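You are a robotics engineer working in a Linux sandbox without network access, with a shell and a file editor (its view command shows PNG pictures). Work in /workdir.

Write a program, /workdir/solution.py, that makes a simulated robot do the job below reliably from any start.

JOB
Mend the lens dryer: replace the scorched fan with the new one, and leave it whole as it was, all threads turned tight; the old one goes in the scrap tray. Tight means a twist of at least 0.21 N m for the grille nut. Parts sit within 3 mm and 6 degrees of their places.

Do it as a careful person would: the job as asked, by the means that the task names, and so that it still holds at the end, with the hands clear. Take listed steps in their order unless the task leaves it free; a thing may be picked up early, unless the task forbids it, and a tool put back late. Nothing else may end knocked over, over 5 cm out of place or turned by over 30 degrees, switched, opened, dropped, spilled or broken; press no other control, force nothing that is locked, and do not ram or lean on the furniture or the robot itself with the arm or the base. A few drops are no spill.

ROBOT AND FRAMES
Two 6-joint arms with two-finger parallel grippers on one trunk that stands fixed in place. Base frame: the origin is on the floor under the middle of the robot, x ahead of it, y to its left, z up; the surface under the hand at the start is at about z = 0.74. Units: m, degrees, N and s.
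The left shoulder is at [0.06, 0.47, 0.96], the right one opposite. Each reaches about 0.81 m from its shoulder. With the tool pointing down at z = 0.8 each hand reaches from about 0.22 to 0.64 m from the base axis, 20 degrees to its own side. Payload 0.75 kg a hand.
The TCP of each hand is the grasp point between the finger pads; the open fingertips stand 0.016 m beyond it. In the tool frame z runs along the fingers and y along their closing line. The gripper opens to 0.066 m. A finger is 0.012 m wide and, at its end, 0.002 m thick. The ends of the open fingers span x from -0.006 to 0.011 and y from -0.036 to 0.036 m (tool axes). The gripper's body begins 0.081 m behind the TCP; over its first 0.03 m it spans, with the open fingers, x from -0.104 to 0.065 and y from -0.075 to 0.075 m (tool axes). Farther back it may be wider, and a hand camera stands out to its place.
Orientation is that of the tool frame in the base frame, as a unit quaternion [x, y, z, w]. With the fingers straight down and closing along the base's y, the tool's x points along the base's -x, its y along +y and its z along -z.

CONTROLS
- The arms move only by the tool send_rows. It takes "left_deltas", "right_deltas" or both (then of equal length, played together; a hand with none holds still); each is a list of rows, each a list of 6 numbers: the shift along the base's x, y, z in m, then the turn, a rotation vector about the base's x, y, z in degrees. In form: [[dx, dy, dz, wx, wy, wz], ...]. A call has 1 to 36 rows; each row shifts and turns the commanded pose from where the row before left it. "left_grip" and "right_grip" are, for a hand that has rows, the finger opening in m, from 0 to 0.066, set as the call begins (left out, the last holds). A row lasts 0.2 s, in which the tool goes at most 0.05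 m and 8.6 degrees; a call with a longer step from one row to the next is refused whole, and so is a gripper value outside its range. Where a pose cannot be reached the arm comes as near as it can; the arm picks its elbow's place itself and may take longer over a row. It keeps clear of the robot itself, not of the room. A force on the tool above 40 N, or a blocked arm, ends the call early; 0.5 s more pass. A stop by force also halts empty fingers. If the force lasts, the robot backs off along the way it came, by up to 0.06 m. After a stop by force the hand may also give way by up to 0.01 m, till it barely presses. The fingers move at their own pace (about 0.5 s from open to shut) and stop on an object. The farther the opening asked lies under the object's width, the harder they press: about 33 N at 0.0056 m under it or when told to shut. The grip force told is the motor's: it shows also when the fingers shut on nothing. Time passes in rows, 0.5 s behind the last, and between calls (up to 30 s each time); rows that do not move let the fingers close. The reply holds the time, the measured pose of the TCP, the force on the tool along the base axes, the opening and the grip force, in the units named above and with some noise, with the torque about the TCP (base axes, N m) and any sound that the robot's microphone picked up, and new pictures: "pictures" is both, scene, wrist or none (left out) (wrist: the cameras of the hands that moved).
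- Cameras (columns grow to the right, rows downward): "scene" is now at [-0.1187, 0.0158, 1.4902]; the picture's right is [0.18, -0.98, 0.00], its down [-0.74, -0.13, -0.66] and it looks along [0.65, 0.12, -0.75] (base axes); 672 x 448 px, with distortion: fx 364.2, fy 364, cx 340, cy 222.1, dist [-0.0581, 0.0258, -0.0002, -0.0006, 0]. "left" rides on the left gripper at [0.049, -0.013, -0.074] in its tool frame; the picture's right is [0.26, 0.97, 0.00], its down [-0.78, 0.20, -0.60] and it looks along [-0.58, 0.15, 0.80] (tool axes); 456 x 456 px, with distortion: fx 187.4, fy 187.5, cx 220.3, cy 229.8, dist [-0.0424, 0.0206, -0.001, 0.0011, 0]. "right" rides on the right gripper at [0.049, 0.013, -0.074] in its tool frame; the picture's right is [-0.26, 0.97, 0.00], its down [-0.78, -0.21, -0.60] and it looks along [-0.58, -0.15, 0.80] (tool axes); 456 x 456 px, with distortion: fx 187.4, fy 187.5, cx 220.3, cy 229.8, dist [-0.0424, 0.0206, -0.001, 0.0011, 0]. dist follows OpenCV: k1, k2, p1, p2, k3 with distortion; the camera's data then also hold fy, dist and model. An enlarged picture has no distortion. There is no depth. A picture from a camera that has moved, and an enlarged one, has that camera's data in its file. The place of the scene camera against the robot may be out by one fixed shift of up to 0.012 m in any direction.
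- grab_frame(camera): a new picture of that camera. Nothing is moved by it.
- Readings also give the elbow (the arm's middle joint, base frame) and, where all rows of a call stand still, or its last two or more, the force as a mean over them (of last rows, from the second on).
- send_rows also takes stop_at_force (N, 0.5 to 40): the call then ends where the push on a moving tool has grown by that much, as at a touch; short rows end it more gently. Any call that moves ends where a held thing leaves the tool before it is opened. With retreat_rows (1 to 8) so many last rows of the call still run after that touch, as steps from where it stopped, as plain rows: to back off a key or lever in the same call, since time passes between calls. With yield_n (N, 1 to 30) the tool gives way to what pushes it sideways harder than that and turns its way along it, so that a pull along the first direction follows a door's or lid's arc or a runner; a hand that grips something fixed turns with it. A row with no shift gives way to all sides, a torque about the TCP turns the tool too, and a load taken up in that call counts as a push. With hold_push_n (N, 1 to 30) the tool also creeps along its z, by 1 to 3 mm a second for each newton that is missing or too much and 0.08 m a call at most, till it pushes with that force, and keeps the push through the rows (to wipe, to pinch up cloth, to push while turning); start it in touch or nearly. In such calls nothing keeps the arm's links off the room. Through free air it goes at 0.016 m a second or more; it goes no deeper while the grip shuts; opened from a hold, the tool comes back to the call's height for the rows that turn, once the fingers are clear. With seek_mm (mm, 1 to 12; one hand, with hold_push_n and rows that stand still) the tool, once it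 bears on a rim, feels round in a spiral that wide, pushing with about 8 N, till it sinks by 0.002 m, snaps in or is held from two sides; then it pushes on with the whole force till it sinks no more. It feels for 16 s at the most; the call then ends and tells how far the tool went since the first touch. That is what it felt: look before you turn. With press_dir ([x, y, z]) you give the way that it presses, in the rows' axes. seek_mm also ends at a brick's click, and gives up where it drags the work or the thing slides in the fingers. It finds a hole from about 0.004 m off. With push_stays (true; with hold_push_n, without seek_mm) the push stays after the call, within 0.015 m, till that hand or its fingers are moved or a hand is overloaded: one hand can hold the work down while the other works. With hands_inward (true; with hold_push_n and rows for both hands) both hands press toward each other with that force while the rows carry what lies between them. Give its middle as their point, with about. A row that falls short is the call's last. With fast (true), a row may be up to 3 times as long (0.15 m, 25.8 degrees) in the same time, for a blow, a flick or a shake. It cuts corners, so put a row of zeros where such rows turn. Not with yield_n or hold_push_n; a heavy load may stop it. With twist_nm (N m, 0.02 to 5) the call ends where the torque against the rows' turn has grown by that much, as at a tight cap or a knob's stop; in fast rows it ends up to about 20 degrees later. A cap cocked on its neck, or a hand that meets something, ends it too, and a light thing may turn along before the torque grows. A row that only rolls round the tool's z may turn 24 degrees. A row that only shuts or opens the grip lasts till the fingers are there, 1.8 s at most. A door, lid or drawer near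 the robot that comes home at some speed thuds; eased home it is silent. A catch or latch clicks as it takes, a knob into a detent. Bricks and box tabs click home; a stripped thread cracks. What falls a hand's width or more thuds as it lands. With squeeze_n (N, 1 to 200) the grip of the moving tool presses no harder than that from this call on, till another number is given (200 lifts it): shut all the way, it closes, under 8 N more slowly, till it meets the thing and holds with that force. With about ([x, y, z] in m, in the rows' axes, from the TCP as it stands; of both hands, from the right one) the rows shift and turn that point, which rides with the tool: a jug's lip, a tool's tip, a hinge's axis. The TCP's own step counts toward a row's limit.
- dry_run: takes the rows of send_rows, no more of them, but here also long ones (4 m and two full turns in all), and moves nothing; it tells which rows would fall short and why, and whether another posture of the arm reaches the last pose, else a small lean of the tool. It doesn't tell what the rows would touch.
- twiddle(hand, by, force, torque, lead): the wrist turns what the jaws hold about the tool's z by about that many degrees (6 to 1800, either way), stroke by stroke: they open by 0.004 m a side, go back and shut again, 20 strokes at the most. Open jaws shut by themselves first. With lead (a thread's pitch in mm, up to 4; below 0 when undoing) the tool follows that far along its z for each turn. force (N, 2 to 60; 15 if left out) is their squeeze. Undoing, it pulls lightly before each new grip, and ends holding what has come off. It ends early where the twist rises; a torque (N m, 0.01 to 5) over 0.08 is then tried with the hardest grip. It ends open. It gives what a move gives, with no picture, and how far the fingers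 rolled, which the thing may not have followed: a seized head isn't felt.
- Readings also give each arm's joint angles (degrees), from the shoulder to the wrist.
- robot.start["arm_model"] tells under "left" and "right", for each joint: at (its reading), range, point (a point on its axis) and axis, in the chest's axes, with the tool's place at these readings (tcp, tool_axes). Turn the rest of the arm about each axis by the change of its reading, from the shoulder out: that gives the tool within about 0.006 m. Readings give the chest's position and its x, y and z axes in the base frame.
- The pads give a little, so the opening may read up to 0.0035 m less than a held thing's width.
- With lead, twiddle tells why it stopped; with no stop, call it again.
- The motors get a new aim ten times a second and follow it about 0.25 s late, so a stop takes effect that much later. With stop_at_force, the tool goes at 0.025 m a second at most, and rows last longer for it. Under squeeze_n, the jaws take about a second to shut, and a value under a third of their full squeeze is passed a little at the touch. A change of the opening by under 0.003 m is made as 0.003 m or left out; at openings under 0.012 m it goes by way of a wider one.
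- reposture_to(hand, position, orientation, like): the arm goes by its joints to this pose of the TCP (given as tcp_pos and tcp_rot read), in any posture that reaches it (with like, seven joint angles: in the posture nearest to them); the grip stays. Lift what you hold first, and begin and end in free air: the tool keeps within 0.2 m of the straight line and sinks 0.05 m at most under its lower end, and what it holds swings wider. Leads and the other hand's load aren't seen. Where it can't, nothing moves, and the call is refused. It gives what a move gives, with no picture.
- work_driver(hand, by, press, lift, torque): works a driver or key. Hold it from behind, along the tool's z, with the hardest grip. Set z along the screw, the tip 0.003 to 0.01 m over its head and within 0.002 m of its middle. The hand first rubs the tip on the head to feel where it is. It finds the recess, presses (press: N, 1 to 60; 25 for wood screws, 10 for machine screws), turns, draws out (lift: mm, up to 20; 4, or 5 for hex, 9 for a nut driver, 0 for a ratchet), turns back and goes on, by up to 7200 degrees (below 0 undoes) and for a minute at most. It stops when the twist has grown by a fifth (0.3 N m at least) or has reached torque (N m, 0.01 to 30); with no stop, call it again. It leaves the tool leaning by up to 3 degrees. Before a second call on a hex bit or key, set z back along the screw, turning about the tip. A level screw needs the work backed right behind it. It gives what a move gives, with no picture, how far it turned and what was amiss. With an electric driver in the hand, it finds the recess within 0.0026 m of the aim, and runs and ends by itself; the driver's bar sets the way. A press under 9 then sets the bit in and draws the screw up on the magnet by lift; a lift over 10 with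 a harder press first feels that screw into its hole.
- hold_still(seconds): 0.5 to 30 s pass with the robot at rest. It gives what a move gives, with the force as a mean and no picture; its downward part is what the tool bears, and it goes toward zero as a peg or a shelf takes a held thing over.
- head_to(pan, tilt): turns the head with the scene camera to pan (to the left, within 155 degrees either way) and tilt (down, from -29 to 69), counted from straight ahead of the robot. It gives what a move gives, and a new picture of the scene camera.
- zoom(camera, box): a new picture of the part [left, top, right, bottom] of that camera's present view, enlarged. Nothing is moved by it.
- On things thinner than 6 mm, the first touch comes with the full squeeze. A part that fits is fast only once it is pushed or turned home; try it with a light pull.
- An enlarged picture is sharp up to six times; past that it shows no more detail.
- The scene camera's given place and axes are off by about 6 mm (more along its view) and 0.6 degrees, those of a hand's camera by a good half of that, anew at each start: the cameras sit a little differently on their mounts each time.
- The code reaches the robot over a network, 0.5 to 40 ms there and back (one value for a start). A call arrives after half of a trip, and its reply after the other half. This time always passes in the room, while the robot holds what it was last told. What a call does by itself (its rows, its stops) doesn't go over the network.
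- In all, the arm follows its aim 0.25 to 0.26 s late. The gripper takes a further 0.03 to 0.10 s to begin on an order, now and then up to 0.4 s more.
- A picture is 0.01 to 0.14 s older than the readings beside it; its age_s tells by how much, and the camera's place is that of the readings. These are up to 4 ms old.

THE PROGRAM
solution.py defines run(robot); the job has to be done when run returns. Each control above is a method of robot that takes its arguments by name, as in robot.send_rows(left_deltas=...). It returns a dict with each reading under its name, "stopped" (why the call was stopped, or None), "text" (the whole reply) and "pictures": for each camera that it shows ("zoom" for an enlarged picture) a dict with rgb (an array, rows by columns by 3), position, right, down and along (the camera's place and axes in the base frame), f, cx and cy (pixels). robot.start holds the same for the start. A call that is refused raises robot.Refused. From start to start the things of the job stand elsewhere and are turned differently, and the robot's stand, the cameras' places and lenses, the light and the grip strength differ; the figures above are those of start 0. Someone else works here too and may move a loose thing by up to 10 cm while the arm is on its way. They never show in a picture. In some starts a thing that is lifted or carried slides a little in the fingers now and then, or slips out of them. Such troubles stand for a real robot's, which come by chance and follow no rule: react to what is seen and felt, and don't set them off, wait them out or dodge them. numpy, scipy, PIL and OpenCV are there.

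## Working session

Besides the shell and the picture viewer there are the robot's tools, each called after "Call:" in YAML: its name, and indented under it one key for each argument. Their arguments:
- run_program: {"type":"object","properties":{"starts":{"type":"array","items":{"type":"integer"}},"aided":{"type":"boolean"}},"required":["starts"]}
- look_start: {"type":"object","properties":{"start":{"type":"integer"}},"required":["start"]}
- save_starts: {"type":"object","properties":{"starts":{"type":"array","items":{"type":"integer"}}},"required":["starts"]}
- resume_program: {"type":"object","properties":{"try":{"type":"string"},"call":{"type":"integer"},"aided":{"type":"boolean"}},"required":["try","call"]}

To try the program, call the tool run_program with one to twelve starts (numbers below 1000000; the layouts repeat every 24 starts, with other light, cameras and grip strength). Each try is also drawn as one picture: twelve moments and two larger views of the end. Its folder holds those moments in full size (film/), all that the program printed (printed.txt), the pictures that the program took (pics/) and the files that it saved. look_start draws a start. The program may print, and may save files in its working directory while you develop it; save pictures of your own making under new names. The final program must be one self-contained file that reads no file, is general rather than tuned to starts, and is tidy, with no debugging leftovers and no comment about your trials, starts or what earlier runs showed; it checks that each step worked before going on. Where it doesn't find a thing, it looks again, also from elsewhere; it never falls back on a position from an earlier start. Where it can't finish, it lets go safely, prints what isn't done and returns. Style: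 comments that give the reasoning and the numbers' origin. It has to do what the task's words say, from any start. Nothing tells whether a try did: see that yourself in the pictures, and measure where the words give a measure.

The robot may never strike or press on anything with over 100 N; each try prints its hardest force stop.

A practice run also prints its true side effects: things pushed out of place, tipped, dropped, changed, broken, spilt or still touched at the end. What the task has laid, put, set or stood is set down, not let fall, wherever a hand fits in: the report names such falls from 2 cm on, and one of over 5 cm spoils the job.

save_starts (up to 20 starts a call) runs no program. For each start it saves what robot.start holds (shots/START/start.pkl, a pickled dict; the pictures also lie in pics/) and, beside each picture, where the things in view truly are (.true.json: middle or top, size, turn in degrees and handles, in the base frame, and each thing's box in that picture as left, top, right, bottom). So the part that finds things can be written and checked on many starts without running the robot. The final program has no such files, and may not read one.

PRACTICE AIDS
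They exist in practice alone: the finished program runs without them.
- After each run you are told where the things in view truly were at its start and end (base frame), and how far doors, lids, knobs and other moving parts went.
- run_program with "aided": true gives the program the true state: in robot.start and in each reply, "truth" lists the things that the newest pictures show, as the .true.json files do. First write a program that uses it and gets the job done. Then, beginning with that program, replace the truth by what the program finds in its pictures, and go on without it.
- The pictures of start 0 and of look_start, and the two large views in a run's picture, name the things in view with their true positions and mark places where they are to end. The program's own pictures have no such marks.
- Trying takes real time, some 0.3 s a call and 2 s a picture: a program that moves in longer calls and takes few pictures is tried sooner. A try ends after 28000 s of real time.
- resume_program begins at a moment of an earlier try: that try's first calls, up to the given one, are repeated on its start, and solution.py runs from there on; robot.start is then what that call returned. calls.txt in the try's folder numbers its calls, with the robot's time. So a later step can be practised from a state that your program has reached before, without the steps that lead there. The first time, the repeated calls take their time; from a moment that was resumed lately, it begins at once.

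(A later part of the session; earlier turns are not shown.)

```bash
cd /workdir/dev && sed -n 1,330p job.py
```

```text
# ---------------------------------------------------------------------------------------------------------------------
# The things of the job

# Heights over the table, measured like the models. At its shoulder a stud's thread ends and its plain shank begins.
STUD_TIP, STUD_SHOULDER, SHAFT_TIP = 111 * MM, 98 * MM, 60 * MM
PITCH, THREAD = 1 * MM, 6 * MM  # the studs' M6 pitch, and how far a nut runs from its first turn to its seat
# Heights of the TCP: one from which the camera looks with a held part 2 cm over the studs, and one for longer ways.
LOOK_LEVEL, TRAVEL_LEVEL = TABLE + 155 * MM, TABLE + 200 * MM
PAD = np.array([1, 0, 12]) * MM  # where the fingers grip, in the tool frame: on the pads, 4 mm short of their tips
PAD_GIVE = 3.5 * MM              # by this much the opening may read off a held thing's width, as given
STROKE = 324 * DEG               # a nut is turned in strokes that leave a margin in the wrist's range of 350 degrees
# The job asks for 0.21 N m, and the reading may be out by 0.06. From about 0.45 N m on, the dryer would turn along.
TIGHT, TIGHTEN_TO = 0.27, 0.33
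MOST_LEAN = 37 * DEG  # with the fingers at the table, the gripper's body clears it up to this lean
GRASP_LEANS = 0, 15, 35, 70, 80, 90, 100, 110, 143, 160, 180  # from a part's top round to its foot, in degrees
TRUNK = 0.15          # the hands stay ahead of this x, clear of the robot
ASIDES = np.array([[0, 0, 0], [1, 0, 0], [-1, 0, 0], [0, 1, 0], [0, -1, 0]])
MOST_TRIES, MOST_TROUBLES = 9, 11  # of one step, and in all; past these, trying again does more harm than good


def hand_points(opening):
    """Points on the outside of the hand in the tool frame, from its given sizes and the fingers' outline."""
    tip = np.linspace([[-6, 3, 16], [-15, 18, -20]], [[11, 3, 16], [16, 18, -20]], 6)
    back = np.linspace(tip[:, 0], tip[:, 1], 4).reshape(-1, 3)  # so dense that no stud passes between the points
    root = [[x, y, -48] for y, xs in ((35, (-26, 0, 20, 34)), (60, (20, 34))) for x in xs]
    finger = np.vstack([back, root]) * MM + [0, opening / 2, 0]
    body = [[x, y, -81] for x in np.linspace(-104, 65, 12) for y in np.linspace(-75, 75, 11) if x > -45 or abs(y) < 35]
    fittings = [[x, y, z] for x, z in ((35, -62), (50, -62), (68, -62), (80, -95), (-130, -120))
                for y in range(-30, 31, 15)]
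    wrist = [[x, y, z] for z in range(-110, -240, -25) for x in range(-45, 46, 30) for y in range(-45, 46, 30)]
    return np.vstack([finger, finger * [1, -1, 1], np.array(body + fittings + wrist) * MM])


class Thing:
    """Something of the job. Its pose is None while that is unknown, and last is where it was known last."""
    is_round, fitted, askew = False, False, False

    def __init__(self, name, solids):
        self.name, self.solids, self.pose, self.last = name, solids, None, np.eye(4)
        self.middle = UP * max(solid.z1 for solid in solids) / 2
        self.outline = np.vstack([shape.outline()[0][::2] for shape in solids[0].shapes]) @ np.eye(2, 3)

    def upright(self, pose):
        """The pose, set level on the table about the thing's middle."""
        return frame([*apply(pose, self.middle)[:2], TABLE], yaw=heading_of(pose[:3, 0]))

    def lying(self, R):
        """The thing's pose when it is turned so and rests on a level surface, over that surface's origin."""
        return frame(UP * ((self.outline @ R[2]).max() + abs(self.middle @ R[2])) - R @ self.middle, R)

    def put(self, pose):
        """Take a new pose. Every thing looks the same after a half turn; its ends keep their names."""
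        self.pose = self.last = pose @ frame(yaw=np.pi * (pose[:3, 0] @ self.last[:3, 0] < 0))


class Part(Thing):
    """A thing with a seat on the base. While it is fitted, it lies on its studs or shaft, lift above that seat.

    Each kind has: holes, for the studs or the shaft, whose tip is at that height; a width where it is gripped, and
    an opening that leaves a centimetre on each side; first_lift, at which it rests when it is just put on; play,
    the lift that a picture may wrongly show; leans of the hand to hold it by; and tilts at which it may lie when lost.
    """
    holes, first_lift, play, leans = np.zeros((1, 3)), 0.0, 3.5 * MM, [0]
    lost, hemmed_in = False, False

    def __init__(self, name, solids, x, z, fitted=True):
        super().__init__(name, solids)
        self.seat, self.fitted, self.lift = frame([x * MM, 0, z * MM]), fitted, 0.0
        self.least_width = self.width - PAD_GIVE - 0.5 * MM

    def on_base(self):
        return raised(self.seat, self.lift)

    def lose(self, pose):
        """The part has to be looked for, beginning at this pose."""
        self.lost, self.askew, self.fitted, self.hemmed_in = True, True, False, False
        self.pose, self.last = None, pose

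    def turn_up(self, pose):
        """The lost part was found at this pose. If that is nearly flat on the table, or on edge, it is just so."""
        slant = np.pi - lean_of(pose)
        rest = np.round(slant / (90 * DEG)) * 90 * DEG
        R = turn(unit(np.cross(UP, pose[:3, 2])) * (rest - slant)) @ pose[:3, :3]
        place = frame(self.upright(pose)[:3, 3]) @ self.lying(R)
        rests = np.abs(apply(place - pose, self.outline)).max() < 10 * MM
        self.lost, self.askew = False, rest > 0 or not rests
        self.put(place if rests else pose)

    def grasps(self, leans):
        """Poses of the tool in the part's frame, leant by so many degrees about the fingers' closing line."""
        return [place @ frame(R=tool_down(0) @ turn([0, -lean * DEG, 0])) @ frame(-PAD)
                for lean in leans for place in self.pad_places(lean * DEG)]


class Nut(Part):
    is_round, tip, width, opening, first_lift, tilts = True, STUD_TIP, 27 * MM, 50 * MM, THREAD, [[0, 90]]
    snug, twist = False, 0.0  # whether it is run down on the grille, and the twist that it has borne there

    def pad_places(self, lean):
        """On the rim, toward the side from which the hand comes."""
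        return [frame(UP * (8.5 + 3.5 * np.cos(lean)) * MM)]


class Fan(Part):
    is_round, tip, width, opening, tilts = True, SHAFT_TIP, 16 * MM, 36 * MM, [[0, 30]]
    leans = range(0, 31, 5)  # the shaft may lie beyond the reach of an upright hand

    def pad_places(self, lean):
        """On the hub, with even a leaning fingertip above the blades."""
        back = 7 * MM * max(np.sin(lean), 0)
        return [frame([back, 0, 21 * MM + back])]


class Plate(Part):
    tip, width, opening, play, tilts = STUD_TIP, 23 * MM, 45 * MM, 5 * MM, [[0, 25], [25, 0]]
    holes = np.array([[-60, 0, 0], [60, 0, 0]]) * MM

    def pad_places(self, _):
        """The disc is too wide for the gripper, so on either ear, with the fingertips above the plate below."""
        ear = frame([-55.5 * MM, 0, max(10 * MM, 2 * self.middle[2] - 12 * MM)])
        return [ear, frame(yaw=np.pi) @ ear]


# ---------------------------------------------------------------------------------------------------------------------
# The job

class Job:
    def __init__(self, robot):
        self.robot = robot
        self.arms = [Arm(robot, side) for side in ("left", "right")]
        self.base, self.tray = Thing("dryer", BASE), Thing("scrap tray", TRAY)
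        # Seats in mm: the fan stops just above the housing, and each of the others lies on the one before.
        self.old, self.new = Fan("scorched fan", OLD_FAN, 0, 41.5), Fan("new fan", NEW_FAN, 0, 41.5, fitted=False)
        self.plates = [Plate("fan shroud", SHROUD, 0, 40), Plate("heater plate", HEATER, 0, 68),
                       Plate("top grille", GRILLE, 0, 83)]
        self.nuts = [Nut("first grille nut", NUT, -60, 98), Nut("second grille nut", NUT, 60, 98)]
        self.parts = [self.old, self.new] + self.plates + self.nuts
        self.arm, self.held, self.hold = self.arms[0], None, None  # the arm at work, its part, and that in its frame
        self.room, self.leeway = None, None                        # see map_table
        self.home = np.zeros(3)                                    # where the dryer is to end
        self.scrapped, self.checked, self.tries = False, False, []

    # Where things are

    def place_of(self, thing):
        if thing is self.held:
            return self.arm.pose @ self.hold
        return self.base.pose @ thing.on_base() if thing.fitted else thing.pose

    def goal_of(self, part):
        return raised(self.tray.pose, 4 * MM) if part is self.old else self.base.pose @ part.seat

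    def over_tips(self, part):
        """How far the foot of each of the part's holes lies above the tips of the studs or the shaft."""
        return apply(inv(self.base.pose) @ self.place_of(part), part.holes)[:, 2] - part.tip

    def is_in_tray(self, part):
        return part.pose is not None and TRAY_FLOOR.distance(apply(inv(self.tray.pose) @ part.pose, part.holes))[0] < 0

    def bodies(self, without=(), seen_from=np.eye(4)):
        """Solids and pose of each thing whose place is known."""
        things = [thing for thing in [self.base, self.tray] + self.parts if thing not in without]
        return [(thing.solids, inv(seen_from) @ self.place_of(thing)) for thing in things
                if thing is self.held or (self.base if thing.fitted else thing).pose is not None]

    def loose(self):
        """The things that stand on the table and are still needed, but for the dryer."""
        parts = [part for part in self.parts if not (part.fitted or part.askew or part is self.held)]
        return [part for part in parts if part is not self.old] if self.scrapped else [self.tray] + parts

    def is_free(self, thing, pose):
        """Whether the thing can be there: not in the leaflet with its pictures of the parts, nor in another thing."""
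        middle = apply(pose, thing.middle)
        fallen = [part for part in self.parts if part.askew and part.solids is not thing.solids]  # these may lie on it
        for solids, T in self.bodies([thing, self.held] + fallen):
            local = apply(inv(T), [middle])
            twin = solids is thing.solids and solids[0].shapes[0].distance(local) < 8 * MM
            if twin or any(solid.distance(local) < 0 for solid in solids):
                return False
        return self.leeway is None or lookup(self.leeway, middle) > 10 * MM

    # Finding things

    def match(self, thing, picture, camera, guess, doubt, lean, but=None):
        """Fit a thing, with the parts on it, that stands within doubt of the guess; the camera may be off by lean."""
        group = [part for part in self.parts if thing is self.base and part.fitted and part not in (self.held, but)]
        parts = [(thing.solids, np.eye(4))] + [(part.solids, part.on_base()) for part in group]
        guess = inv(camera) @ (guess if thing.askew else thing.upright(guess))
        spread = [doubt, doubt, 0.13 * lean, lean, lean, doubt / 0.1]  # lengths and angles tied by a hand's breadth
        radius = 1.3 * doubt * picture.f[0] / np.linalg.norm(guess[:3, 3])
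        found = fit(picture, parts, guess, spread, self.bodies([thing] + group, camera), radius, thing.middle)
        if doubt <= 8 * MM or found.share < 0.3:
            return found
        # A fit from afar may have stuck on the way, so fresh ones start out from it.
        guesses = [camera @ found.T @ frame(yaw=yaw * DEG) for yaw in ([0] if thing.is_round else [0, -7, 7])]
        return max((self.match(thing, picture, camera, guess, 8 * MM, lean, but) for guess in guesses), key=Fit.score)

    def least_share(self, thing):
        """The share of a thing's edges that has to show. A fallen part may hide half of the dryer."""
        return 0.25 if thing is self.base and any(part.askew for part in self.parts) else SEEN

    def patches(self, thing, picture, camera, height=0.0):
        """The free places at a height over the table where the thing's colour shows; best first."""
        return [point for point in blobs(picture, camera, thing.solids[0], height) if self.is_free(thing, frame(point))]

    def find(self, thing, picture, camera):
        """Look for a thing on the table in a whole picture: where it was last, then wherever its colour shows."""
        yaws = [0] if thing.is_round else np.arange(0, 180, 22.5) * DEG
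        patches = [[frame(point, yaw=yaw) for yaw in yaws] for point in self.patches(thing, picture, camera)[:5]]
        least, best = self.least_share(thing) + 0.15, None  # among many guesses, chance fits better than in one
        for guesses in [[thing.last]] + patches:
            for guess in guesses:
                found = self.match(thing, picture, camera, guess, 30 * MM, 2.5 * DEG)
                sunk = raised(thing.upright(camera @ found.T), 2 * MM - thing.middle[2])  # so a fan's thin disc counts
                if (found.share > least and found.count > 50 and self.is_free(thing, sunk)
                        and (best is None or found.score() > best.score())):
                    best = found
            if best is not None and best.share > PLAIN + 0.1:
                break
        note('find', thing.name, best and (int(best.count), round(float(best.share), 2), (camera @ best.T - thing.last)[:2, 3] / MM))
        if best is not None:
            thing.put(thing.upright(camera @ best.T))
        return best is not None

    def glance(self, pan=0, tilt=52):
        """A picture of the head's camera, by default of the whole table, and that camera's pose."""
        data = self.robot.head_to(pan=pan, tilt=tilt)["pictures"]["scene"]
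        picture = Picture(data, white_point(data["rgb"]))
        return picture, picture.told

    def nearer_arm(self, point):
        return min(self.arms, key=lambda arm: np.linalg.norm(point - arm.shoulder))

    def look_down(self, point, roll=0.0):
        """Bring the nearer hand's camera high over a point, or as near to that as the arm goes."""
        arm = self.nearer_arm(point)
        self.take_turn(arm)
        R = tool_down(arm.facing(point) + roll)
        offset = (point + 15 * MM * R[:, 0] - arm.shoulder)[:2]
        offset = unit(offset) * np.clip(np.linalg.norm(offset), 0.2, 0.62)
        arm.travel(frame([*(arm.shoulder[:2] + offset), TRAVEL_LEVEL], R), TRAVEL_LEVEL, grip=WIDE_OPEN)
        return arm

    def views(self):
        """Pictures of the table from ever more places: from the head first, then from the hands above it."""
        for pan, tilt in (0, 52), (30, 60), (-30, 60):
            for arm in self.arms:
                self.park(arm)
            yield self.glance(pan, tilt)
        for y in [] if self.held else [0.3, 0.1, -0.1, -0.3]:
            yield self.look_down(np.array([0.45, y, TABLE])).shot()

    def survey(self):
        """Find all that should stand on the table. A part that does not show is left to a closer search."""
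        missing, before = [self.base] + self.loose(), self.base.last
        for thing in missing:
            thing.pose = None
        for picture, camera in self.views():
            missing = [thing for thing in missing if not self.find(thing, picture, camera)]
            if self.room is None:
                self.room, self.leeway = map_table(picture, camera, self.bodies())
            if not missing:
                break
        # The dryer's home is where it is first seen, or where someone else has put it since.
        jump = (self.base.last - before)[:3, 3]
        if np.linalg.norm(jump) > 25 * MM:
            self.home = self.home + jump
        for thing in missing:
            if thing not in self.parts:
                raise Trouble(f"the {thing.name} is nowhere to be seen")
            thing.lose(thing.last)

    def locate(self, part):
        """Search for a lost part: on its seat, where it was last, on the dryer, then wherever its colour shows."""
        seat = self.base.pose @ part.on_base()
        choice = self.choose(part, seat)
        if choice and np.linalg.norm((part.last - seat)[:2, 3]) < 40 * MM:
            arm, grasp = choice
            self.hover(arm, self.tool_for(arm, part, grasp, seat), grip=part.opening)
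            if self.is_seated(part):
                part.lost, part.fitted, part.askew = False, True, False
                return
        patches = (point for view in self.views() for point in self.patches(part, *view)[:3])
        searched = []
        for point in itertools.chain([part.last[:3, 3], self.base.pose[:3, 3]], patches):
            on_table = lookup(self.room, point) > -0.1
            if on_table and all(np.linalg.norm((point - other)[:2]) > 40 * MM for other in searched):
                searched.append(point)
                if self.inspect(part, point):
                    return
        raise Trouble(f"the {part.name} is nowhere to be seen")

    def inspect(self, part, point):
        """Look for a lost part near a point, from two sides, since one outline leaves a slant's sense open."""
        picture, camera = self.look_down(point, -60 * DEG).shot()
        fits = self.candidates(part, point, picture, camera)
        if not fits:
            return False
        point = apply(camera @ fits[0].T, part.middle)
        pose = self.confirm(part, fits, camera, *self.look_down(point, 60 * DEG).shot(point))
        if pose is not None:
            part.turn_up(pose)
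            note('  ', tag(), 'located', part.name, apply(pose, part.middle) / MM, 'axis', pose[:3, 2] * 100, part.askew)
        return pose is not None

    def candidates(self, part, point, picture, camera):
        """Fits of a part that lies anyhow near a point, on the table, the housing or the stack; best first."""
        yaws = np.arange(0, 360, 22.5) * DEG
        turns = [turn(UP * yaw) for yaw in yaws[:1 if part.is_round else 8]]
        turns += [turn(UP * yaw) @ turn(np.r_[tilt, 0] * DEG) for tilt in part.tilts for yaw in yaws]
        fits = []
        for height, lean in (0, 1.5 * DEG), (35 * MM, 12 * DEG), (90 * MM, 12 * DEG):
            places = [place for place in self.patches(part, picture, camera, height)
                      if np.linalg.norm((place - point)[:2]) < 0.12]
            fits += [self.match(part, picture, camera, frame(place) @ part.lying(R), 25 * MM, lean)
                     for place in places[:2] + [np.r_[point[:2], TABLE + height]] for R in turns]
        fits = [found for found in fits if found.share > SEEN and self.is_free(part, camera @ found.T)]
        return sorted(fits, key=Fit.score, reverse=True)

    def confirm(self, part, fits, first_camera, picture, camera):
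        """The pose, out of the fits from one side, that an enlarged picture from another side bears out; or None."""
        slack = np.diag(np.repeat([5 * MM, 3 * DEG], 3) ** 2)  # the arm's error changes with its posture
        others, change = self.bodies([part], camera), inv(camera) @ first_camera
        seconds = [fit(picture, [(part.solids, np.eye(4))], change @ first.T, first.cov + slack, others, 25,
                       part.middle) for first in fits]
        _, second = max(zip(fits, seconds), key=lambda pair: sum(found.score() * found.share for found in pair))
        note('   confirm', len(fits), '%.2f/%d %.2f/%d' % (_.share, _.count, second.share, second.count))
        if second.share < SEEN or second.count < 40:
```

```bash
cd /workdir/dev && sed -n 330,660p job.py
```

```text
        if second.share < SEEN or second.count < 40:
            return None
        if part in self.nuts and is_flipped(picture, second.T):
            return camera @ second.T @ frame(UP * (NUT[0].z0 + NUT[0].z1), turn([np.pi, 0, 0]))
        return camera @ second.T

    def see(self, thing, doubt=8 * MM, but=None):
        """Measure a thing under the hand, and the part in the hand, in one picture."""
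        picture, camera = self.arm.shot()
        if self.held:
            self.see_held(picture, camera)
        # An arm's lean is known best at the dryer, where it is calibrated, and to the given 4 degrees before that.
        lean = 4 if not self.arm.calibrated else 2 if thing.askew else 0.4 if thing is self.base else 1
        fits = []
        for aside in ASIDES * 0.7 * doubt:
            fits.append(self.match(thing, picture, camera, frame(aside) @ thing.pose, doubt, lean * DEG, but))
            if fits[-1].share > PLAIN:
                break
        found = max(fits, key=Fit.score)
        note_see(self, thing, found, camera)
        if found.share < self.least_share(thing):
            if thing in self.parts:
                thing.lose(thing.pose)
            raise Trouble(f"the {thing.name} is not where it was")
        thing.put(camera @ found.T)
        return picture, camera

    def see_held(self, picture, camera):
        """Measure how the part lies in the fingers: about as before, or else after a slide."""
        arm, part, fits = self.arm, self.held, []
        for slip, swing, radius in (2 * MM, 2 * DEG, 12), (6 * MM, 10 * DEG, 30):
            fits.append(fit(picture, [(part.solids, np.eye(4))], inv(arm.mount) @ self.hold, [slip] * 3 + [swing] * 3,
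                            self.bodies([part], camera), radius, apply(inv(self.hold), PAD)))
            if fits[-1].share > PLAIN:
                break
        found = fits[-1] if fits[-1].share > fits[0].share + 0.15 else fits[0]
        note_held(self, found)
        if found.share < SEEN - 0.05:  # the fingers' shade takes some of its edges
            raise Trouble(f"the {part.name} does not lie in the fingers as it should")
        self.hold = arm.mount @ found.T

    def is_seated(self, part):
        """Whether the part lies on its studs or shaft, no higher than at the lift that it should have."""
        picture, camera = self.see(self.base, but=part)
        seat, cant = self.base.pose @ part.on_base(), 3 * DEG if part in self.plates else 0.2 * DEG
        found = fit(picture, [(part.solids, np.eye(4))], inv(camera) @ seat,
                    [0.5 * MM, 0.5 * MM, 5 * MM, 0.2 * DEG, cant, 0.2 * DEG], self.bodies([part], camera))
        offset = inv(seat) @ camera @ found.T
        note('      lift %.2f cant %.1f (%.2f)' % (offset[2, 3] / MM, offset[0, 2] / DEG, found.share), offset[:2, 3] / MM, part.name)
        return (found.share > SEEN - 0.05 and np.linalg.norm(offset[:2, 3]) < 3 * MM
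                and apply(offset, part.holes)[:, 2].max() < part.play)

    # Choosing arms, grasps and places

    def clearance(self, points, without):
        """The least distance of the points from all but some things. The leaflet leans back by about 20 degrees."""
        gap = (lookup(self.leeway, points) + 0.35 * (points[:, 2] - TABLE)).min()
        for solids, T in self.bodies(without):
            local = apply(inv(T), points)
            for solid in solids:
                low = local[local[:, 2] < solid.z1 + gap]
                if len(low):
                    gap = min(gap, solid.distance(low).min())
        return gap

    def approach(self, arm, part, grasp, place, grace=0.0):
        """The cost and the tool's pose of the best way to hold the part so at that place.

        Each term of the cost is about 1 where it begins to matter: reach, lean, the wrist's roll and room for the hand.
        The limits may be passed by as much as a turn of the hand by the angle grace makes.
        """
        on_base = place[2, 3] > TABLE + 20 * MM
        rise = max(on_base * (TABLE + part.tip - place[2, 3] + 5 * MM), 10 * MM)
        best = np.inf, None
        for yaw in np.arange(0, 360, 15) * DEG if part.is_round else [0]:
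            tool = place @ frame(yaw=yaw) @ grasp
            roll, lean = arm.polar(tool)[3], lean_of(tool)
            # On the studs the hand has to keep its lean up to their tips. On the table it may be eased a little.
            stretch = arm.stretch(raised(tool, rise)) + (0 if on_base else 10 * MM)
            cost = np.exp(stretch / (15 * MM)) + lean / (15 * DEG) + (roll / (150 * DEG)) ** 2
            excess = max((stretch - (0 if on_base else 25 * MM)) / arm.HAND, 19 * DEG - arm.bend(tool),
                         lean - MOST_LEAN - 3 * DEG, abs(roll) + lean - 170 * DEG)
            if excess < grace and cost < best[0]:
                points = apply(tool, hand_points(part.opening))
                if part.askew:  # then a stud may stand in the way of the closing fingers
                    points = np.vstack([points, apply(tool, hand_points(part.width))])
                gap = self.clearance(points, [part])
                cost += 3 * np.exp(-gap / (10 * MM))
                if gap > 0 and points[:, 2].min() > TABLE - 2 * MM and points[:, 0].min() > TRUNK and cost < best[0]:
                    best = cost, tool
        return best

    def tool_for(self, arm, part, grasp, place):
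        """The tool's pose for a grasp that is already chosen. The true grasp may differ from it by 2 degrees."""
        tool = self.approach(arm, part, grasp, place, 2 * DEG)[1]
        if tool is None:
            raise Trouble(f"the {arm.side} hand cannot hold the {part.name} at {place[:2, 3].round(2)}")
        return tool

    def best_hold(self, part, places, leans):
        """The cost, the arm and the grasp of the hold that suits all the places best."""
        return min(((sum(self.approach(arm, part, grasp, place)[0] for place in places), arm, grasp)
                    for arm in self.arms for grasp in part.grasps(leans)), key=lambda hold: hold[0])

    def choose(self, part, *places, leans=None):
        """The arm and grasp for the places, or None."""
        cost, arm, grasp = self.best_hold(part, places, leans or part.leans)
        return (arm, grasp) if np.isfinite(cost) else None

    def free_spot(self, part, R, fetcher):
        """A pose, turned so, on the bare table near the dryer, where the hand can lay the held part down.

        If there is any such place, it is one where the (arm, grasp) that is to fetch the part gets at it, too.
        """
        cells = CELLS[::5, ::5].reshape(-1, 3)
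        rims = cells[:, None] + np.vstack([part.outline[::3], part.outline[::3] / 2]) @ R.T
        room = lookup(self.room, rims).min(1) + 10 * MM
        for solids, T in self.bodies([part]):
            local = apply(inv(T), rims.reshape(-1, 3))
            for shape in solids[0].shapes:
                room = np.minimum(room, shape.distance(local).reshape(len(cells), -1).min(1))
        # An open finger needs 2 cm beside the part; up to 4.5 cm are worth a longer way.
        way = np.linalg.norm(cells[:, :2] - self.base.pose[:2, 3], axis=1)
        remote = (way + 5 * np.maximum(45 * MM - room, 0)) / (40 * MM)
        best = np.inf, None
        for k in np.argsort(remote):
            if room[k] > 20 * MM and remote[k] < best[0]:
                place = frame(cells[k]) @ part.lying(R)
                cost = remote[k] + self.approach(self.arm, part, inv(self.hold), place)[0]
                if fetcher and cost < best[0]:
                    cost += min(self.approach(fetcher[0], part, fetcher[1], place)[0], remote.max())
                if cost < best[0]:
                    best = cost, place
        if best[1] is None:
            raise Trouble(f"there is no room to lay the {part.name} down")
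        return best[1]

    # Handling

    def park(self, arm):
        """Put the hand up ahead of its shoulder, out of the other's way and of the head's view."""
        if not arm.parked:
            arm.travel(frame([0.3, arm.shoulder[1], 1.0], tool_down(0)), TRAVEL_LEVEL)
            arm.parked = True

    def take_turn(self, arm):
        """Only one arm at a time is over the table."""
        if arm is not self.arm:
            self.park(self.arm)
        self.arm, arm.parked = arm, False

    def hover(self, arm, tool, thing=None, **options):
        """Bring the hand over a tool pose, above all that stands there, and look at the thing."""
        self.take_turn(arm)
        near = np.linalg.norm((tool - arm.pose)[:2, 3]) < 0.13  # no farther than from stud to stud
        arm.travel(raised(tool, LOOK_LEVEL - tool[2, 3]), LOOK_LEVEL if near else TRAVEL_LEVEL, **options)
        if thing:
            self.see(thing, 25 * MM)

    def register(self, arm):
        """The dryer stands level, so a first look at it shows an arm's error against the places that the head saw."""
        if not arm.calibrated:
            place = self.base.upright(self.base.pose)
            R = tool_down(arm.facing(place[:3, 3]))
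            self.hover(arm, frame(place[:3, 3] + 30 * MM * R[:, 0], R), self.base)
            arm.calibrate(place @ inv(self.base.pose) @ arm.pose)
            note('   offsets', arm.offsets / DEG, arm.shift / MM)
            self.base.put(place)

    def come_down(self, thing, goal):
        """Lower the open fingers to goal(), which follows the thing: that is measured once more just above it."""
        arm = self.arm
        for height in 22 * MM, 0:
            if np.linalg.norm((goal() - arm.pose)[:2, 3]) > 8 * MM:
                arm.move(raised(goal(), arm.pose[2, 3] - goal()[2, 3]))
            arm.move(raised(goal(), height), 0.1 if height else 0.03)
            if height:
                self.see(thing)

    def grip(self, part, tool):
        arm = self.arm
        if not (arm.settle(tool, PAD, 1.2 * MM) or arm.settle(raised(tool, 3.5 * MM), PAD, 1.2 * MM)):
            part.hemmed_in = part.askew
            raise Trouble(f"the fingers met something on their way to the {part.name}")
        arm.relax()
        arm.nudge(grip=0)
        if abs(arm.width - part.width) > PAD_GIVE:
            part.lose(self.place_of(part))
            raise Trouble(f"the fingers did not close on the {part.name}")
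        arm.least_width = part.least_width

    def take(self, part):
        """Make the gripped part the held one, and lift it clear if it lies on the dryer."""
        self.hold, self.held = inv(self.arm.pose) @ self.place_of(part), part
        show(self.arm, 'gripped')
        part.fitted, part.lift = self.place_of(part)[2, 3] > TABLE + 25 * MM, part.first_lift
        if part.fitted:
            self.draw_off(part)
        part.fitted, part.askew, part.pose = False, False, None

    def let_go(self, part):
        self.held = None
        self.arm.nudge(grip=part.opening)

    def pick(self, part, arm, grasp):
        thing = self.base if part.fitted else part
        tool = self.tool_for(arm, part, grasp, self.place_of(part))
        grasp = inv(self.place_of(part)) @ tool
        self.hover(arm, tool, None if part.askew else thing, grip=part.opening)
        self.come_down(thing, lambda: self.place_of(part) @ grasp)
        self.grip(part, self.place_of(part) @ grasp)
        self.take(part)

    def level(self, part):
        """A plate that cants by 4 degrees jams on its studs: swing it level about the hole far from the hand."""
        place, tool = self.place_of(part), self.arm.pose
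        pivot = max(apply(place, part.holes), key=lambda hole: np.linalg.norm(hole - tool[:3, 3]))
        self.arm.move(frame(pivot, turn(np.cross(place[:3, 2], UP))) @ frame(-pivot) @ tool, 0.02)

    def draw_off(self, part):
        """Lift the held part off its studs or shaft. A pull of 13 N would tip the dryer, so the steps are short."""
        arm = self.arm
        for _ in range(1 if part in self.nuts else 4):  # a nut that holds needs more turns, not more pulls
            for _ in range(12):
                height = self.over_tips(part).max()
                if height > 3 * MM or arm.force[2] < -CAUGHT:
                    break
                arm.slide(min(5 * MM - height, 12 * MM))
                show(arm, 'draw')
            if arm.force[2] < -CAUGHT:
                arm.unload(-1)
            self.see(self.base)
            note_rel(self, 'drawn')
            if self.over_tips(part).max() > -1 * MM:
                return
            self.level(part)
        raise Trouble(f"the {part.name} does not come off")

    def touch_down(self, travel):
        """Sink till something bears the held part: the force rises, or the hand falls behind its aim."""
        arm = self.arm
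        start, borne = arm.pose[2, 3], np.clip(arm.force[2], DRAG - 1, DRAG) + 4
        for sunk in np.arange(0, travel, 3 * MM):
            if arm.force[2] > borne or arm.pose[2, 3] > start - sunk + 5 * MM:
                return
            arm.slide(-3 * MM)
            show(arm, 'sink')
        raise Trouble(f"nothing bears the {self.held.name}")

    def lay(self, part, place, thing=None):
        """Set the held part down at a place on the table, or in a thing that stands there, and see how it lies."""
        arm = self.arm
        tool = self.tool_for(arm, part, inv(self.hold), place)
        place = tool @ self.hold
        if thing:
            offset = inv(thing.pose) @ place
            self.hover(arm, tool, thing)
            place = thing.pose @ offset
        else:
            self.hover(arm, tool)
            with contextlib.suppress(Trouble):  # however the part has swung in the fingers, the table sets it level
                self.see_held(*arm.shot())
        tool = place @ inv(self.hold)
        arm.move(raised(tool, 20 * MM))
        if arm.pose[2, 3] < tool[2, 3] + 35 * MM:
            arm.move(raised(tool, 9 * MM), 0.03)
            self.touch_down(35 * MM)
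        note('      laid at %.1f' % ((arm.pose[2, 3] - tool[2, 3]) / MM))
        if arm.pose[2, 3] > tool[2, 3] + 10 * MM:
            raise Trouble(f"something is in the way where the {part.name} was to lie")
        part.pose = part.last = self.place_of(part)
        self.let_go(part)
        arm.move(raised(arm.pose, 45 * MM))
        if place[2, 2] > np.cos(5 * DEG):
            self.see(part)
        else:
            part.lose(part.pose)  # set down on an edge, it has tipped on to a face

    def enter(self, part, seat):
        """Get the tips of the studs or the shaft into the held part's holes: as measured, or else a little aside.

        The held part hides the dryer's far end, so the turn is the least sure. A degree makes 2 mm at the far hole.
        """
        def goal(height):
            return self.base.pose @ raised(seat, part.tip - seat[2, 3] + height) @ inv(self.hold) @ aside

        arm = self.arm
        for aside in [frame(yaw=yaw * DEG) for yaw in (0, 0, 1, -1, 2, -2)] + list(map(frame, ASIDES[1:] * 1.5 * MM)):
            for height, speed in (12 * MM, 0.06), (4 * MM, 0.02):
                arm.move(goal(height), speed)
                self.see(self.base)
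            point = apply(self.hold, part.holes.mean(0))
            arm.settle(goal(3 * MM), point, 0.9 * MM)
            note_rel(self, 'aligned')
            # The joints slip by jerks, so the way down is steered in short steps.
            for _ in range(6):
                height = self.over_tips(part).mean()
                if height < -1 * MM:
                    break
                arm.steer(goal(height), point, 1.5 * MM)
                note_rel(self, 'sink')
            arm.slide(-6 * MM)
            self.see_held(*arm.shot())
            note_rel(self, 'entered')
            if self.over_tips(part).max() < -3.5 * MM:
                return
            arm.unload()
        raise Trouble(f"the {part.name} does not go on")

    def slide_down(self, part, level):
        """Lower the held part along its studs or shaft till its foot is at a level over the table, or it catches."""
        for _ in range(12):
            way = part.tip + self.over_tips(part).mean() - level
            if way < 2 * MM or self.arm.force[2] > CAUGHT:
                break
            self.arm.slide(-min(way, 12 * MM))
            note_rel(self, 'down')

    def thread(self, part):
        """Lower the held part over its studs or shaft till its seat, or a nut's thread, bears it."""
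        arm = self.arm
        tool = self.tool_for(arm, part, inv(self.hold), self.goal_of(part))
        seat = frame(part.seat[:3, 3], yaw=heading_of((inv(self.base.pose) @ tool @ self.hold)[:3, 0]))
        self.hover(arm, tool, self.base)
        self.enter(part, seat)
        part.fitted = True
        # A plate's holes may catch on the studs' shoulders. It is wiggled there, and wherever else it stops.
        snag, rest = STUD_SHOULDER if part in self.plates else None, seat[2, 3] + part.first_lift
        for _ in range(5):
            if snag:
                self.slide_down(part, snag - 5 * MM)
```

```bash
cd /workdir/dev && sed -n 660,980p job.py
```

```text
                self.slide_down(part, snag - 5 * MM)
                arm.wiggle(PAD)
                note_rel(self, 'wiggled')
            self.slide_down(part, rest + 2.5 * MM)
            self.see_held(*arm.shot())
            snag = part.tip + self.over_tips(part).max()
            if snag < rest + 8 * MM:
                self.touch_down(20 * MM)
                return
            note_rel(self, 'SNAG')
            arm.unload()
            self.level(part)
        self.draw_off(part)
        part.fitted = False
        raise Trouble(f"the {part.name} catches on its way down")

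    # Nuts

    def stroke_start(self, arm, nut, roll):
        """The tool's pose round a fitted nut, with the wrist rolled so far from its middle."""
        place = self.place_of(nut)[:3, 3]
        return frame(place, yaw=arm.facing(place) + roll) @ nut.grasps([0])[0]

    def reach_round(self, nut, roll):
        choice = self.choose(nut, self.place_of(nut))
        if choice is None:
            raise Trouble(f"no hand gets at the {nut.name}")
        arm = choice[0]
        self.hover(arm, self.stroke_start(arm, nut, roll), self.base, grip=nut.opening)
        self.come_down(self.base, lambda: self.stroke_start(arm, nut, roll))
        return arm

    def grip_for_stroke(self, nut, roll, origin):
        """Look and grip. A nut off the roll's axis cranks the dryer along, so each grip leans back to its origin."""
        self.see(self.base)
        back = (origin - self.place_of(nut))[:3, 3] * [0.25, 0.25, 0]
        back = unit(back) * min(np.linalg.norm(back), 1.8 * MM)
        self.grip(nut, frame(back) @ self.stroke_start(self.arm, nut, roll))

    def unscrew(self, nut):
        """Turn the nut up its thread and half a stroke more, and lift it off."""
        arm, rise = self.reach_round(nut, -STROKE / 2), PITCH * STROKE / (2 * np.pi)
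        nut.snug, nut.twist, nut.lift = False, 0.0, min(nut.lift, THREAD - rise)
        origin = self.place_of(nut)
        while nut.lift <= THREAD:
            self.grip_for_stroke(nut, -STROKE / 2, origin)
            arm.roll(STROKE, rise)
            show(arm, 'turned')
            nut.lift += rise
            self.let_go(nut)
            arm.roll(-STROKE, step=20 * DEG)
        self.grip_for_stroke(nut, -STROKE / 2, origin)
        arm.roll(STROKE / 2)
        self.take(nut)

    def screw_down(self, nut):
        """Turn the nut till the twist rises to half of tight, and see that it is the grille that stops it."""
        arm, rise = self.reach_round(nut, STROKE / 2), PITCH * STROKE / (2 * np.pi)
        origin = self.place_of(nut)
        for _ in range(round(1.5 * THREAD / rise)):
            self.grip_for_stroke(nut, STROKE / 2, origin)
            stopped = arm.roll(-STROKE, -rise, twist_nm=0.12)
            show(arm, 'turned')
            self.let_go(nut)
            if stopped:
                arm.move(raised(arm.pose, LOOK_LEVEL - arm.pose[2, 3]))
                arm.anchor()
                nut.lift = 0.0
                nut.snug = self.is_seated(nut)
                break
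            nut.lift = max(nut.lift - rise, rise)
            arm.roll(STROKE, step=20 * DEG)
        if not nut.snug:
            nut.lift = THREAD / 2
            raise Trouble(f"the {nut.name} does not run down to the grille")

    def tighten(self, nut):
        """Turn on in small steps, measuring the twist over what the wrist's own friction reads with open fingers."""
        arm, idle, twists = self.reach_round(nut, 80 * DEG), [], []
        for _ in range(4):
            arm.roll(-5 * DEG)
            idle.append(arm.twist)
        self.see(self.base)
        self.grip(nut, self.stroke_start(arm, nut, 60 * DEG))
        for _ in range(50):
            arm.roll(-2.5 * DEG)  # on a seated nut that adds about 0.04 N m
            twists.append(arm.twist - np.mean(idle))
            nut.twist = max(nut.twist, sum(twists[-2:]) / 2)
            slipping = sum(twist > 0.2 for twist in twists[-9:]) == 9  # high for long, yet no higher
            if nut.twist > TIGHTEN_TO or slipping:
                break
        note('   twists', np.round(idle, 2).tolist(), np.round(twists, 2).tolist())
        self.let_go(nut)
        if nut.twist < TIGHT:
            nut.snug = False
            raise Trouble(f"the {nut.name} takes a twist of only {nut.twist:.2f} N m")

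    # A stud may stand beyond both arms' upright reach. Then the dryer is drawn nearer, and put back at the end.

    def shortfall(self, nut, shift=0.0):
        """By how much the better arm fails to reach over the nut's stud, were the dryer shifted lengthwise."""
        tool = self.base.pose @ frame([shift + nut.seat[0, 3], 0, nut.tip + 5 * MM]) @ nut.grasps([0])[0]
        return min(arm.stretch(tool) for arm in self.arms)

    def draw_dryer(self, shift):
        """Slide the dryer lengthwise by its nearer nut; that way it neither tips nor twists the nut."""
        nut = min((nut for nut in self.nuts if nut.fitted), key=self.shortfall)
        arm = self.reach_round(nut, 0)
        self.grip(nut, self.stroke_start(arm, nut, 0))
        way = frame(self.base.pose[:3, 0] * (shift + np.sign(shift) * 4 * MM))  # the arm gives that much under the drag
        arm.move(way @ arm.pose, 0.02)
        show(arm, 'drawn')
        self.let_go(nut)
        self.base.put(way @ self.base.pose)
        self.hover(arm, arm.pose, self.base)

    def bring_in_reach(self, nut):
        """Draw the dryer as little as will do, with a margin for its creeping while the nut is turned."""
        margin = 12 * MM
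        shifts = [shift for shift in np.arange(-90, 91, 5) * MM
                  if abs(shift) > margin and self.shortfall(nut, shift) < -margin]
        if not (shifts and any(other.fitted for other in self.nuts)):
            raise Trouble(f"the {nut.name}'s stud is out of reach")
        self.draw_dryer(min(shifts, key=abs))

    def way_home(self):
        return apply(inv(self.base.pose), self.home)[0]

    def put_back(self, _):
        self.draw_dryer(self.way_home())

    # The steps of the job

    def pick_up(self, part):
        """Take a part however it lies, from as near to its top side as a hand gets; laying it down then rights it."""
        for lean in GRASP_LEANS:
            if choice := self.choose(part, self.place_of(part), leans={lean, -lean}):
                self.pick(part, *choice)
                return
        part.hemmed_in = part.askew
        raise Trouble(f"no hand gets at the {part.name}")

    def shove(self, part):
        """Make room for the fingers round a fallen part: shut, they push it by about their own width."""
        def start(way):
            lane = np.linalg.norm(np.cross(rim - middle, way), axis=1) < 15 * MM
            back = np.max((middle - rim[lane]) @ way, initial=0) + 12 * MM  # half the shut fingers, and 5 mm to spare
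            across = (heading_of(way) - arm.facing(middle)) % np.pi - np.pi / 2 + arm.facing(middle)
            return arm.eased(frame(middle - back * way + 3 * MM * UP, tool_down(across)) @ frame(-PAD))

        def cost(way):
            """The push has to be free, and should leave the part easy to take but not about to fall off the dryer."""
            hand = apply(start(way), hand_points(0))
            swept = np.vstack([hand + push * way] + [rim + share * push * way for share in (0.25, 0.5, 0.75, 1)])
            blocked = self.clearance(hand, []) < 0 or self.clearance(swept, [part]) < 0
            outward = (middle[2] > TABLE + 35 * MM) * np.linalg.norm((middle + push * way - self.base.pose[:3, 3])[:2])
            return blocked, self.best_hold(part, [frame(push * way) @ part.pose], GRASP_LEANS)[0] + outward / push

        middle, rim, push = apply(part.pose, part.middle), apply(part.pose, part.outline + part.middle), 18 * MM
        arm = self.nearer_arm(middle)
        way = min((turn(UP * heading * DEG)[:, 0] for heading in range(0, 360, 20)), key=cost)
        tool = start(way)
        note('   shove', way @ self.base.pose[:3, :3], cost(way), tool[:3, 3] / MM)
        self.hover(arm, tool, grip=0)
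        part.lose(part.pose)
        arm.move(raised(tool, 22 * MM))
        if not arm.settle(tool, PAD, 2 * MM):
            raise Trouble(f"the fingers met something beside the {part.name}")
        tool = frame((push + 5 * MM) * way) @ tool
        arm.move(tool, 0.02)
        show(arm, 'shoved')
        arm.move(frame(22 * MM * UP - 5 * MM * way) @ tool)

    def put_down(self, part):
        """Lay the held part on the table: upright if the hand can lean so far, and where it can be fetched from."""
        arm, grasp, view = self.arm, inv(self.hold), self.glance()
        for thing in self.loose():
            self.find(thing, *view)
        fetcher, tilt = None, lean_of(grasp) - MOST_LEAN
        R = turn(UP * heading_of(self.place_of(part)[:3, 0]))
        if tilt > 0:
            R = turn(UP * arm.facing(self.base.pose[:3, 3])) @ turn([tilt, 0, 0])
        elif self.approach(arm, part, grasp, self.goal_of(part))[1] is None:
            fetcher = self.choose(part, self.goal_of(part))
        place, room = self.free_spot(part, R, fetcher), self.room
        # The spot counts as blocked till the part lies there, so that after a trouble another one is tried.
        self.room = np.minimum(room, np.linalg.norm(CELLS - place[:3, 3], axis=-1) - 20 * MM)
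        self.lay(part, place)
        self.room = room

    def bring(self, part):
        """Take a part to its goal. If no one hand reaches both places, it is first handed on by way of the table."""
        choice = self.choose(part, self.place_of(part), self.goal_of(part))
        if choice is None:
            self.pick_up(part)
        elif part is self.old:
            self.pick(part, *choice)
            self.lay(part, self.goal_of(part), self.tray)
            self.scrapped = self.is_in_tray(part)
        else:
            self.pick(part, *choice)
            self.thread(part)
            self.let_go(part)
            self.arm.slide(20 * MM, 0.05)
            self.hover(self.arm, self.arm.pose)
            if not self.is_seated(part):
                part.lose(self.place_of(part))
                raise Trouble(f"the {part.name} has not gone down to its place")

    def check(self, _):
        """A last look at the whole dryer, and at the scorched fan, which someone may have moved in the meantime."""
        self.scrapped = False
        self.survey()
        self.scrapped = self.checked = self.is_in_tray(self.old)

    def next_step(self):
        """What is to be done next, and to which thing; None when the job is done."""
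        if self.held:
            return self.put_down, self.held
        for part in sorted(self.parts, key=lambda part: part.lost):
            if part.askew:
                return self.locate if part.lost else self.shove if part.hemmed_in else self.pick_up, part
        # The nearer nut comes off last and goes on first, since it is the handle to draw the dryer by.
        near, far = sorted(self.nuts, key=self.shortfall)
        if self.old.fitted:
            for nut in far, near:
                if nut.fitted:
                    return self.unscrew if self.shortfall(nut) < 0 else self.bring_in_reach, nut
            for plate in reversed(self.plates):
                if plate.fitted:
                    return self.pick_up, plate
        if not self.scrapped:
            return self.bring, self.old
        for part in [self.new] + self.plates:
            if not part.fitted:
                return self.bring, part
        for nut in sorted([near, far], key=lambda nut: not nut.fitted):
            if not nut.snug:
                if self.shortfall(nut) > 0:
                    return self.bring_in_reach, nut
                return self.screw_down if nut.fitted else self.bring, nut
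        if far.twist < TIGHT:
            return self.tighten if self.shortfall(far) < 0 else self.bring_in_reach, far
        # The dryer may end 5 cm from its place. It goes back from a third of that on, if the hand can follow.
        if abs(self.way_home()) > 18 * MM and self.shortfall(near, self.way_home()) < -5 * MM:
            return self.put_back, self.base
        if near.twist < TIGHT:
            return self.tighten, near
        return None if self.checked else (self.check, self.base)

    def work(self):
        self.survey()
        for arm in self.arms:
            self.register(arm)
        while (step := self.next_step()) and self.tries.count(step) < MOST_TRIES:
            note_step(self, step)
            self.tries.append(step)
            action, thing = step
            action(thing)

    # Troubles

    def back_off(self):
        """Get the working hand free after a trouble: it keeps a loose part, and leaves one that is on the dryer."""
        arm, part = self.arm, self.held
        arm.least_width = 0.0
        arm.nudge()
        gone = part and arm.width < part.least_width
        if gone or part and part.fitted:
            if not gone:
                self.touch_down(part.tip)
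            part.lose(self.place_of(part))
            self.held = None
        if self.held:
            arm.least_width = part.least_width
        else:
            arm.nudge(grip=np.clip(arm.width + 20 * MM, Fan.opening, Nut.opening))
        arm.move(raised(arm.pose, max(TRAVEL_LEVEL - arm.pose[2, 3], 0)))
        arm.anchor()

    def set_down_here(self):
        """The last resort for a part that is still in the hand: sink till something bears it, and only then open."""
        self.touch_down(self.place_of(self.held)[2, 3] - TABLE + 20 * MM)
        self.let_go(self.held)

    def undone(self):
        """What is still missing of the job."""
        missing = [] if self.scrapped else [f"the {self.old.name} is not in the {self.tray.name}"]
        missing += [f"the {part.name} is not fitted" for part in self.parts if part is not self.old and not part.fitted]
        return missing + [f"the {nut.name} was not turned tight" for nut in self.nuts if nut.twist < TIGHT]

    def attempt(self, *steps):
        """Take the steps in turn; it tells whether they all came off."""
        try:
            for step in steps:
                step()
        except (Trouble, self.robot.Refused, np.linalg.LinAlgError) as trouble:
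            note(tag(), 'TROUBLE')
            print(f"Trouble: {trouble}.")
            return False
        return True

    def run(self):
        ended = self.attempt(self.work) or any(self.attempt(self.back_off, self.work) for _ in range(MOST_TROUBLES))
        if not ended:
            self.attempt(self.back_off)
        if self.held:
            self.attempt(self.survey, lambda: self.put_down(self.held))
        if self.held:
            self.attempt(self.set_down_here)
        for arm in sorted(self.arms, key=lambda arm: arm is not self.arm):
            self.attempt(lambda: self.park(arm))
        for item in self.undone():
            print(f"Not done: {item}.")
        if not self.undone():
            print("The dryer is mended; its nuts bore {:.2f} and {:.2f} N m.".format(*(nut.twist for nut in self.nuts)))
        note(tag(), 'END t%.0f' % LOG[-1][2]['time'], self.checked)


def run(robot):
    Job(robot).run()
```

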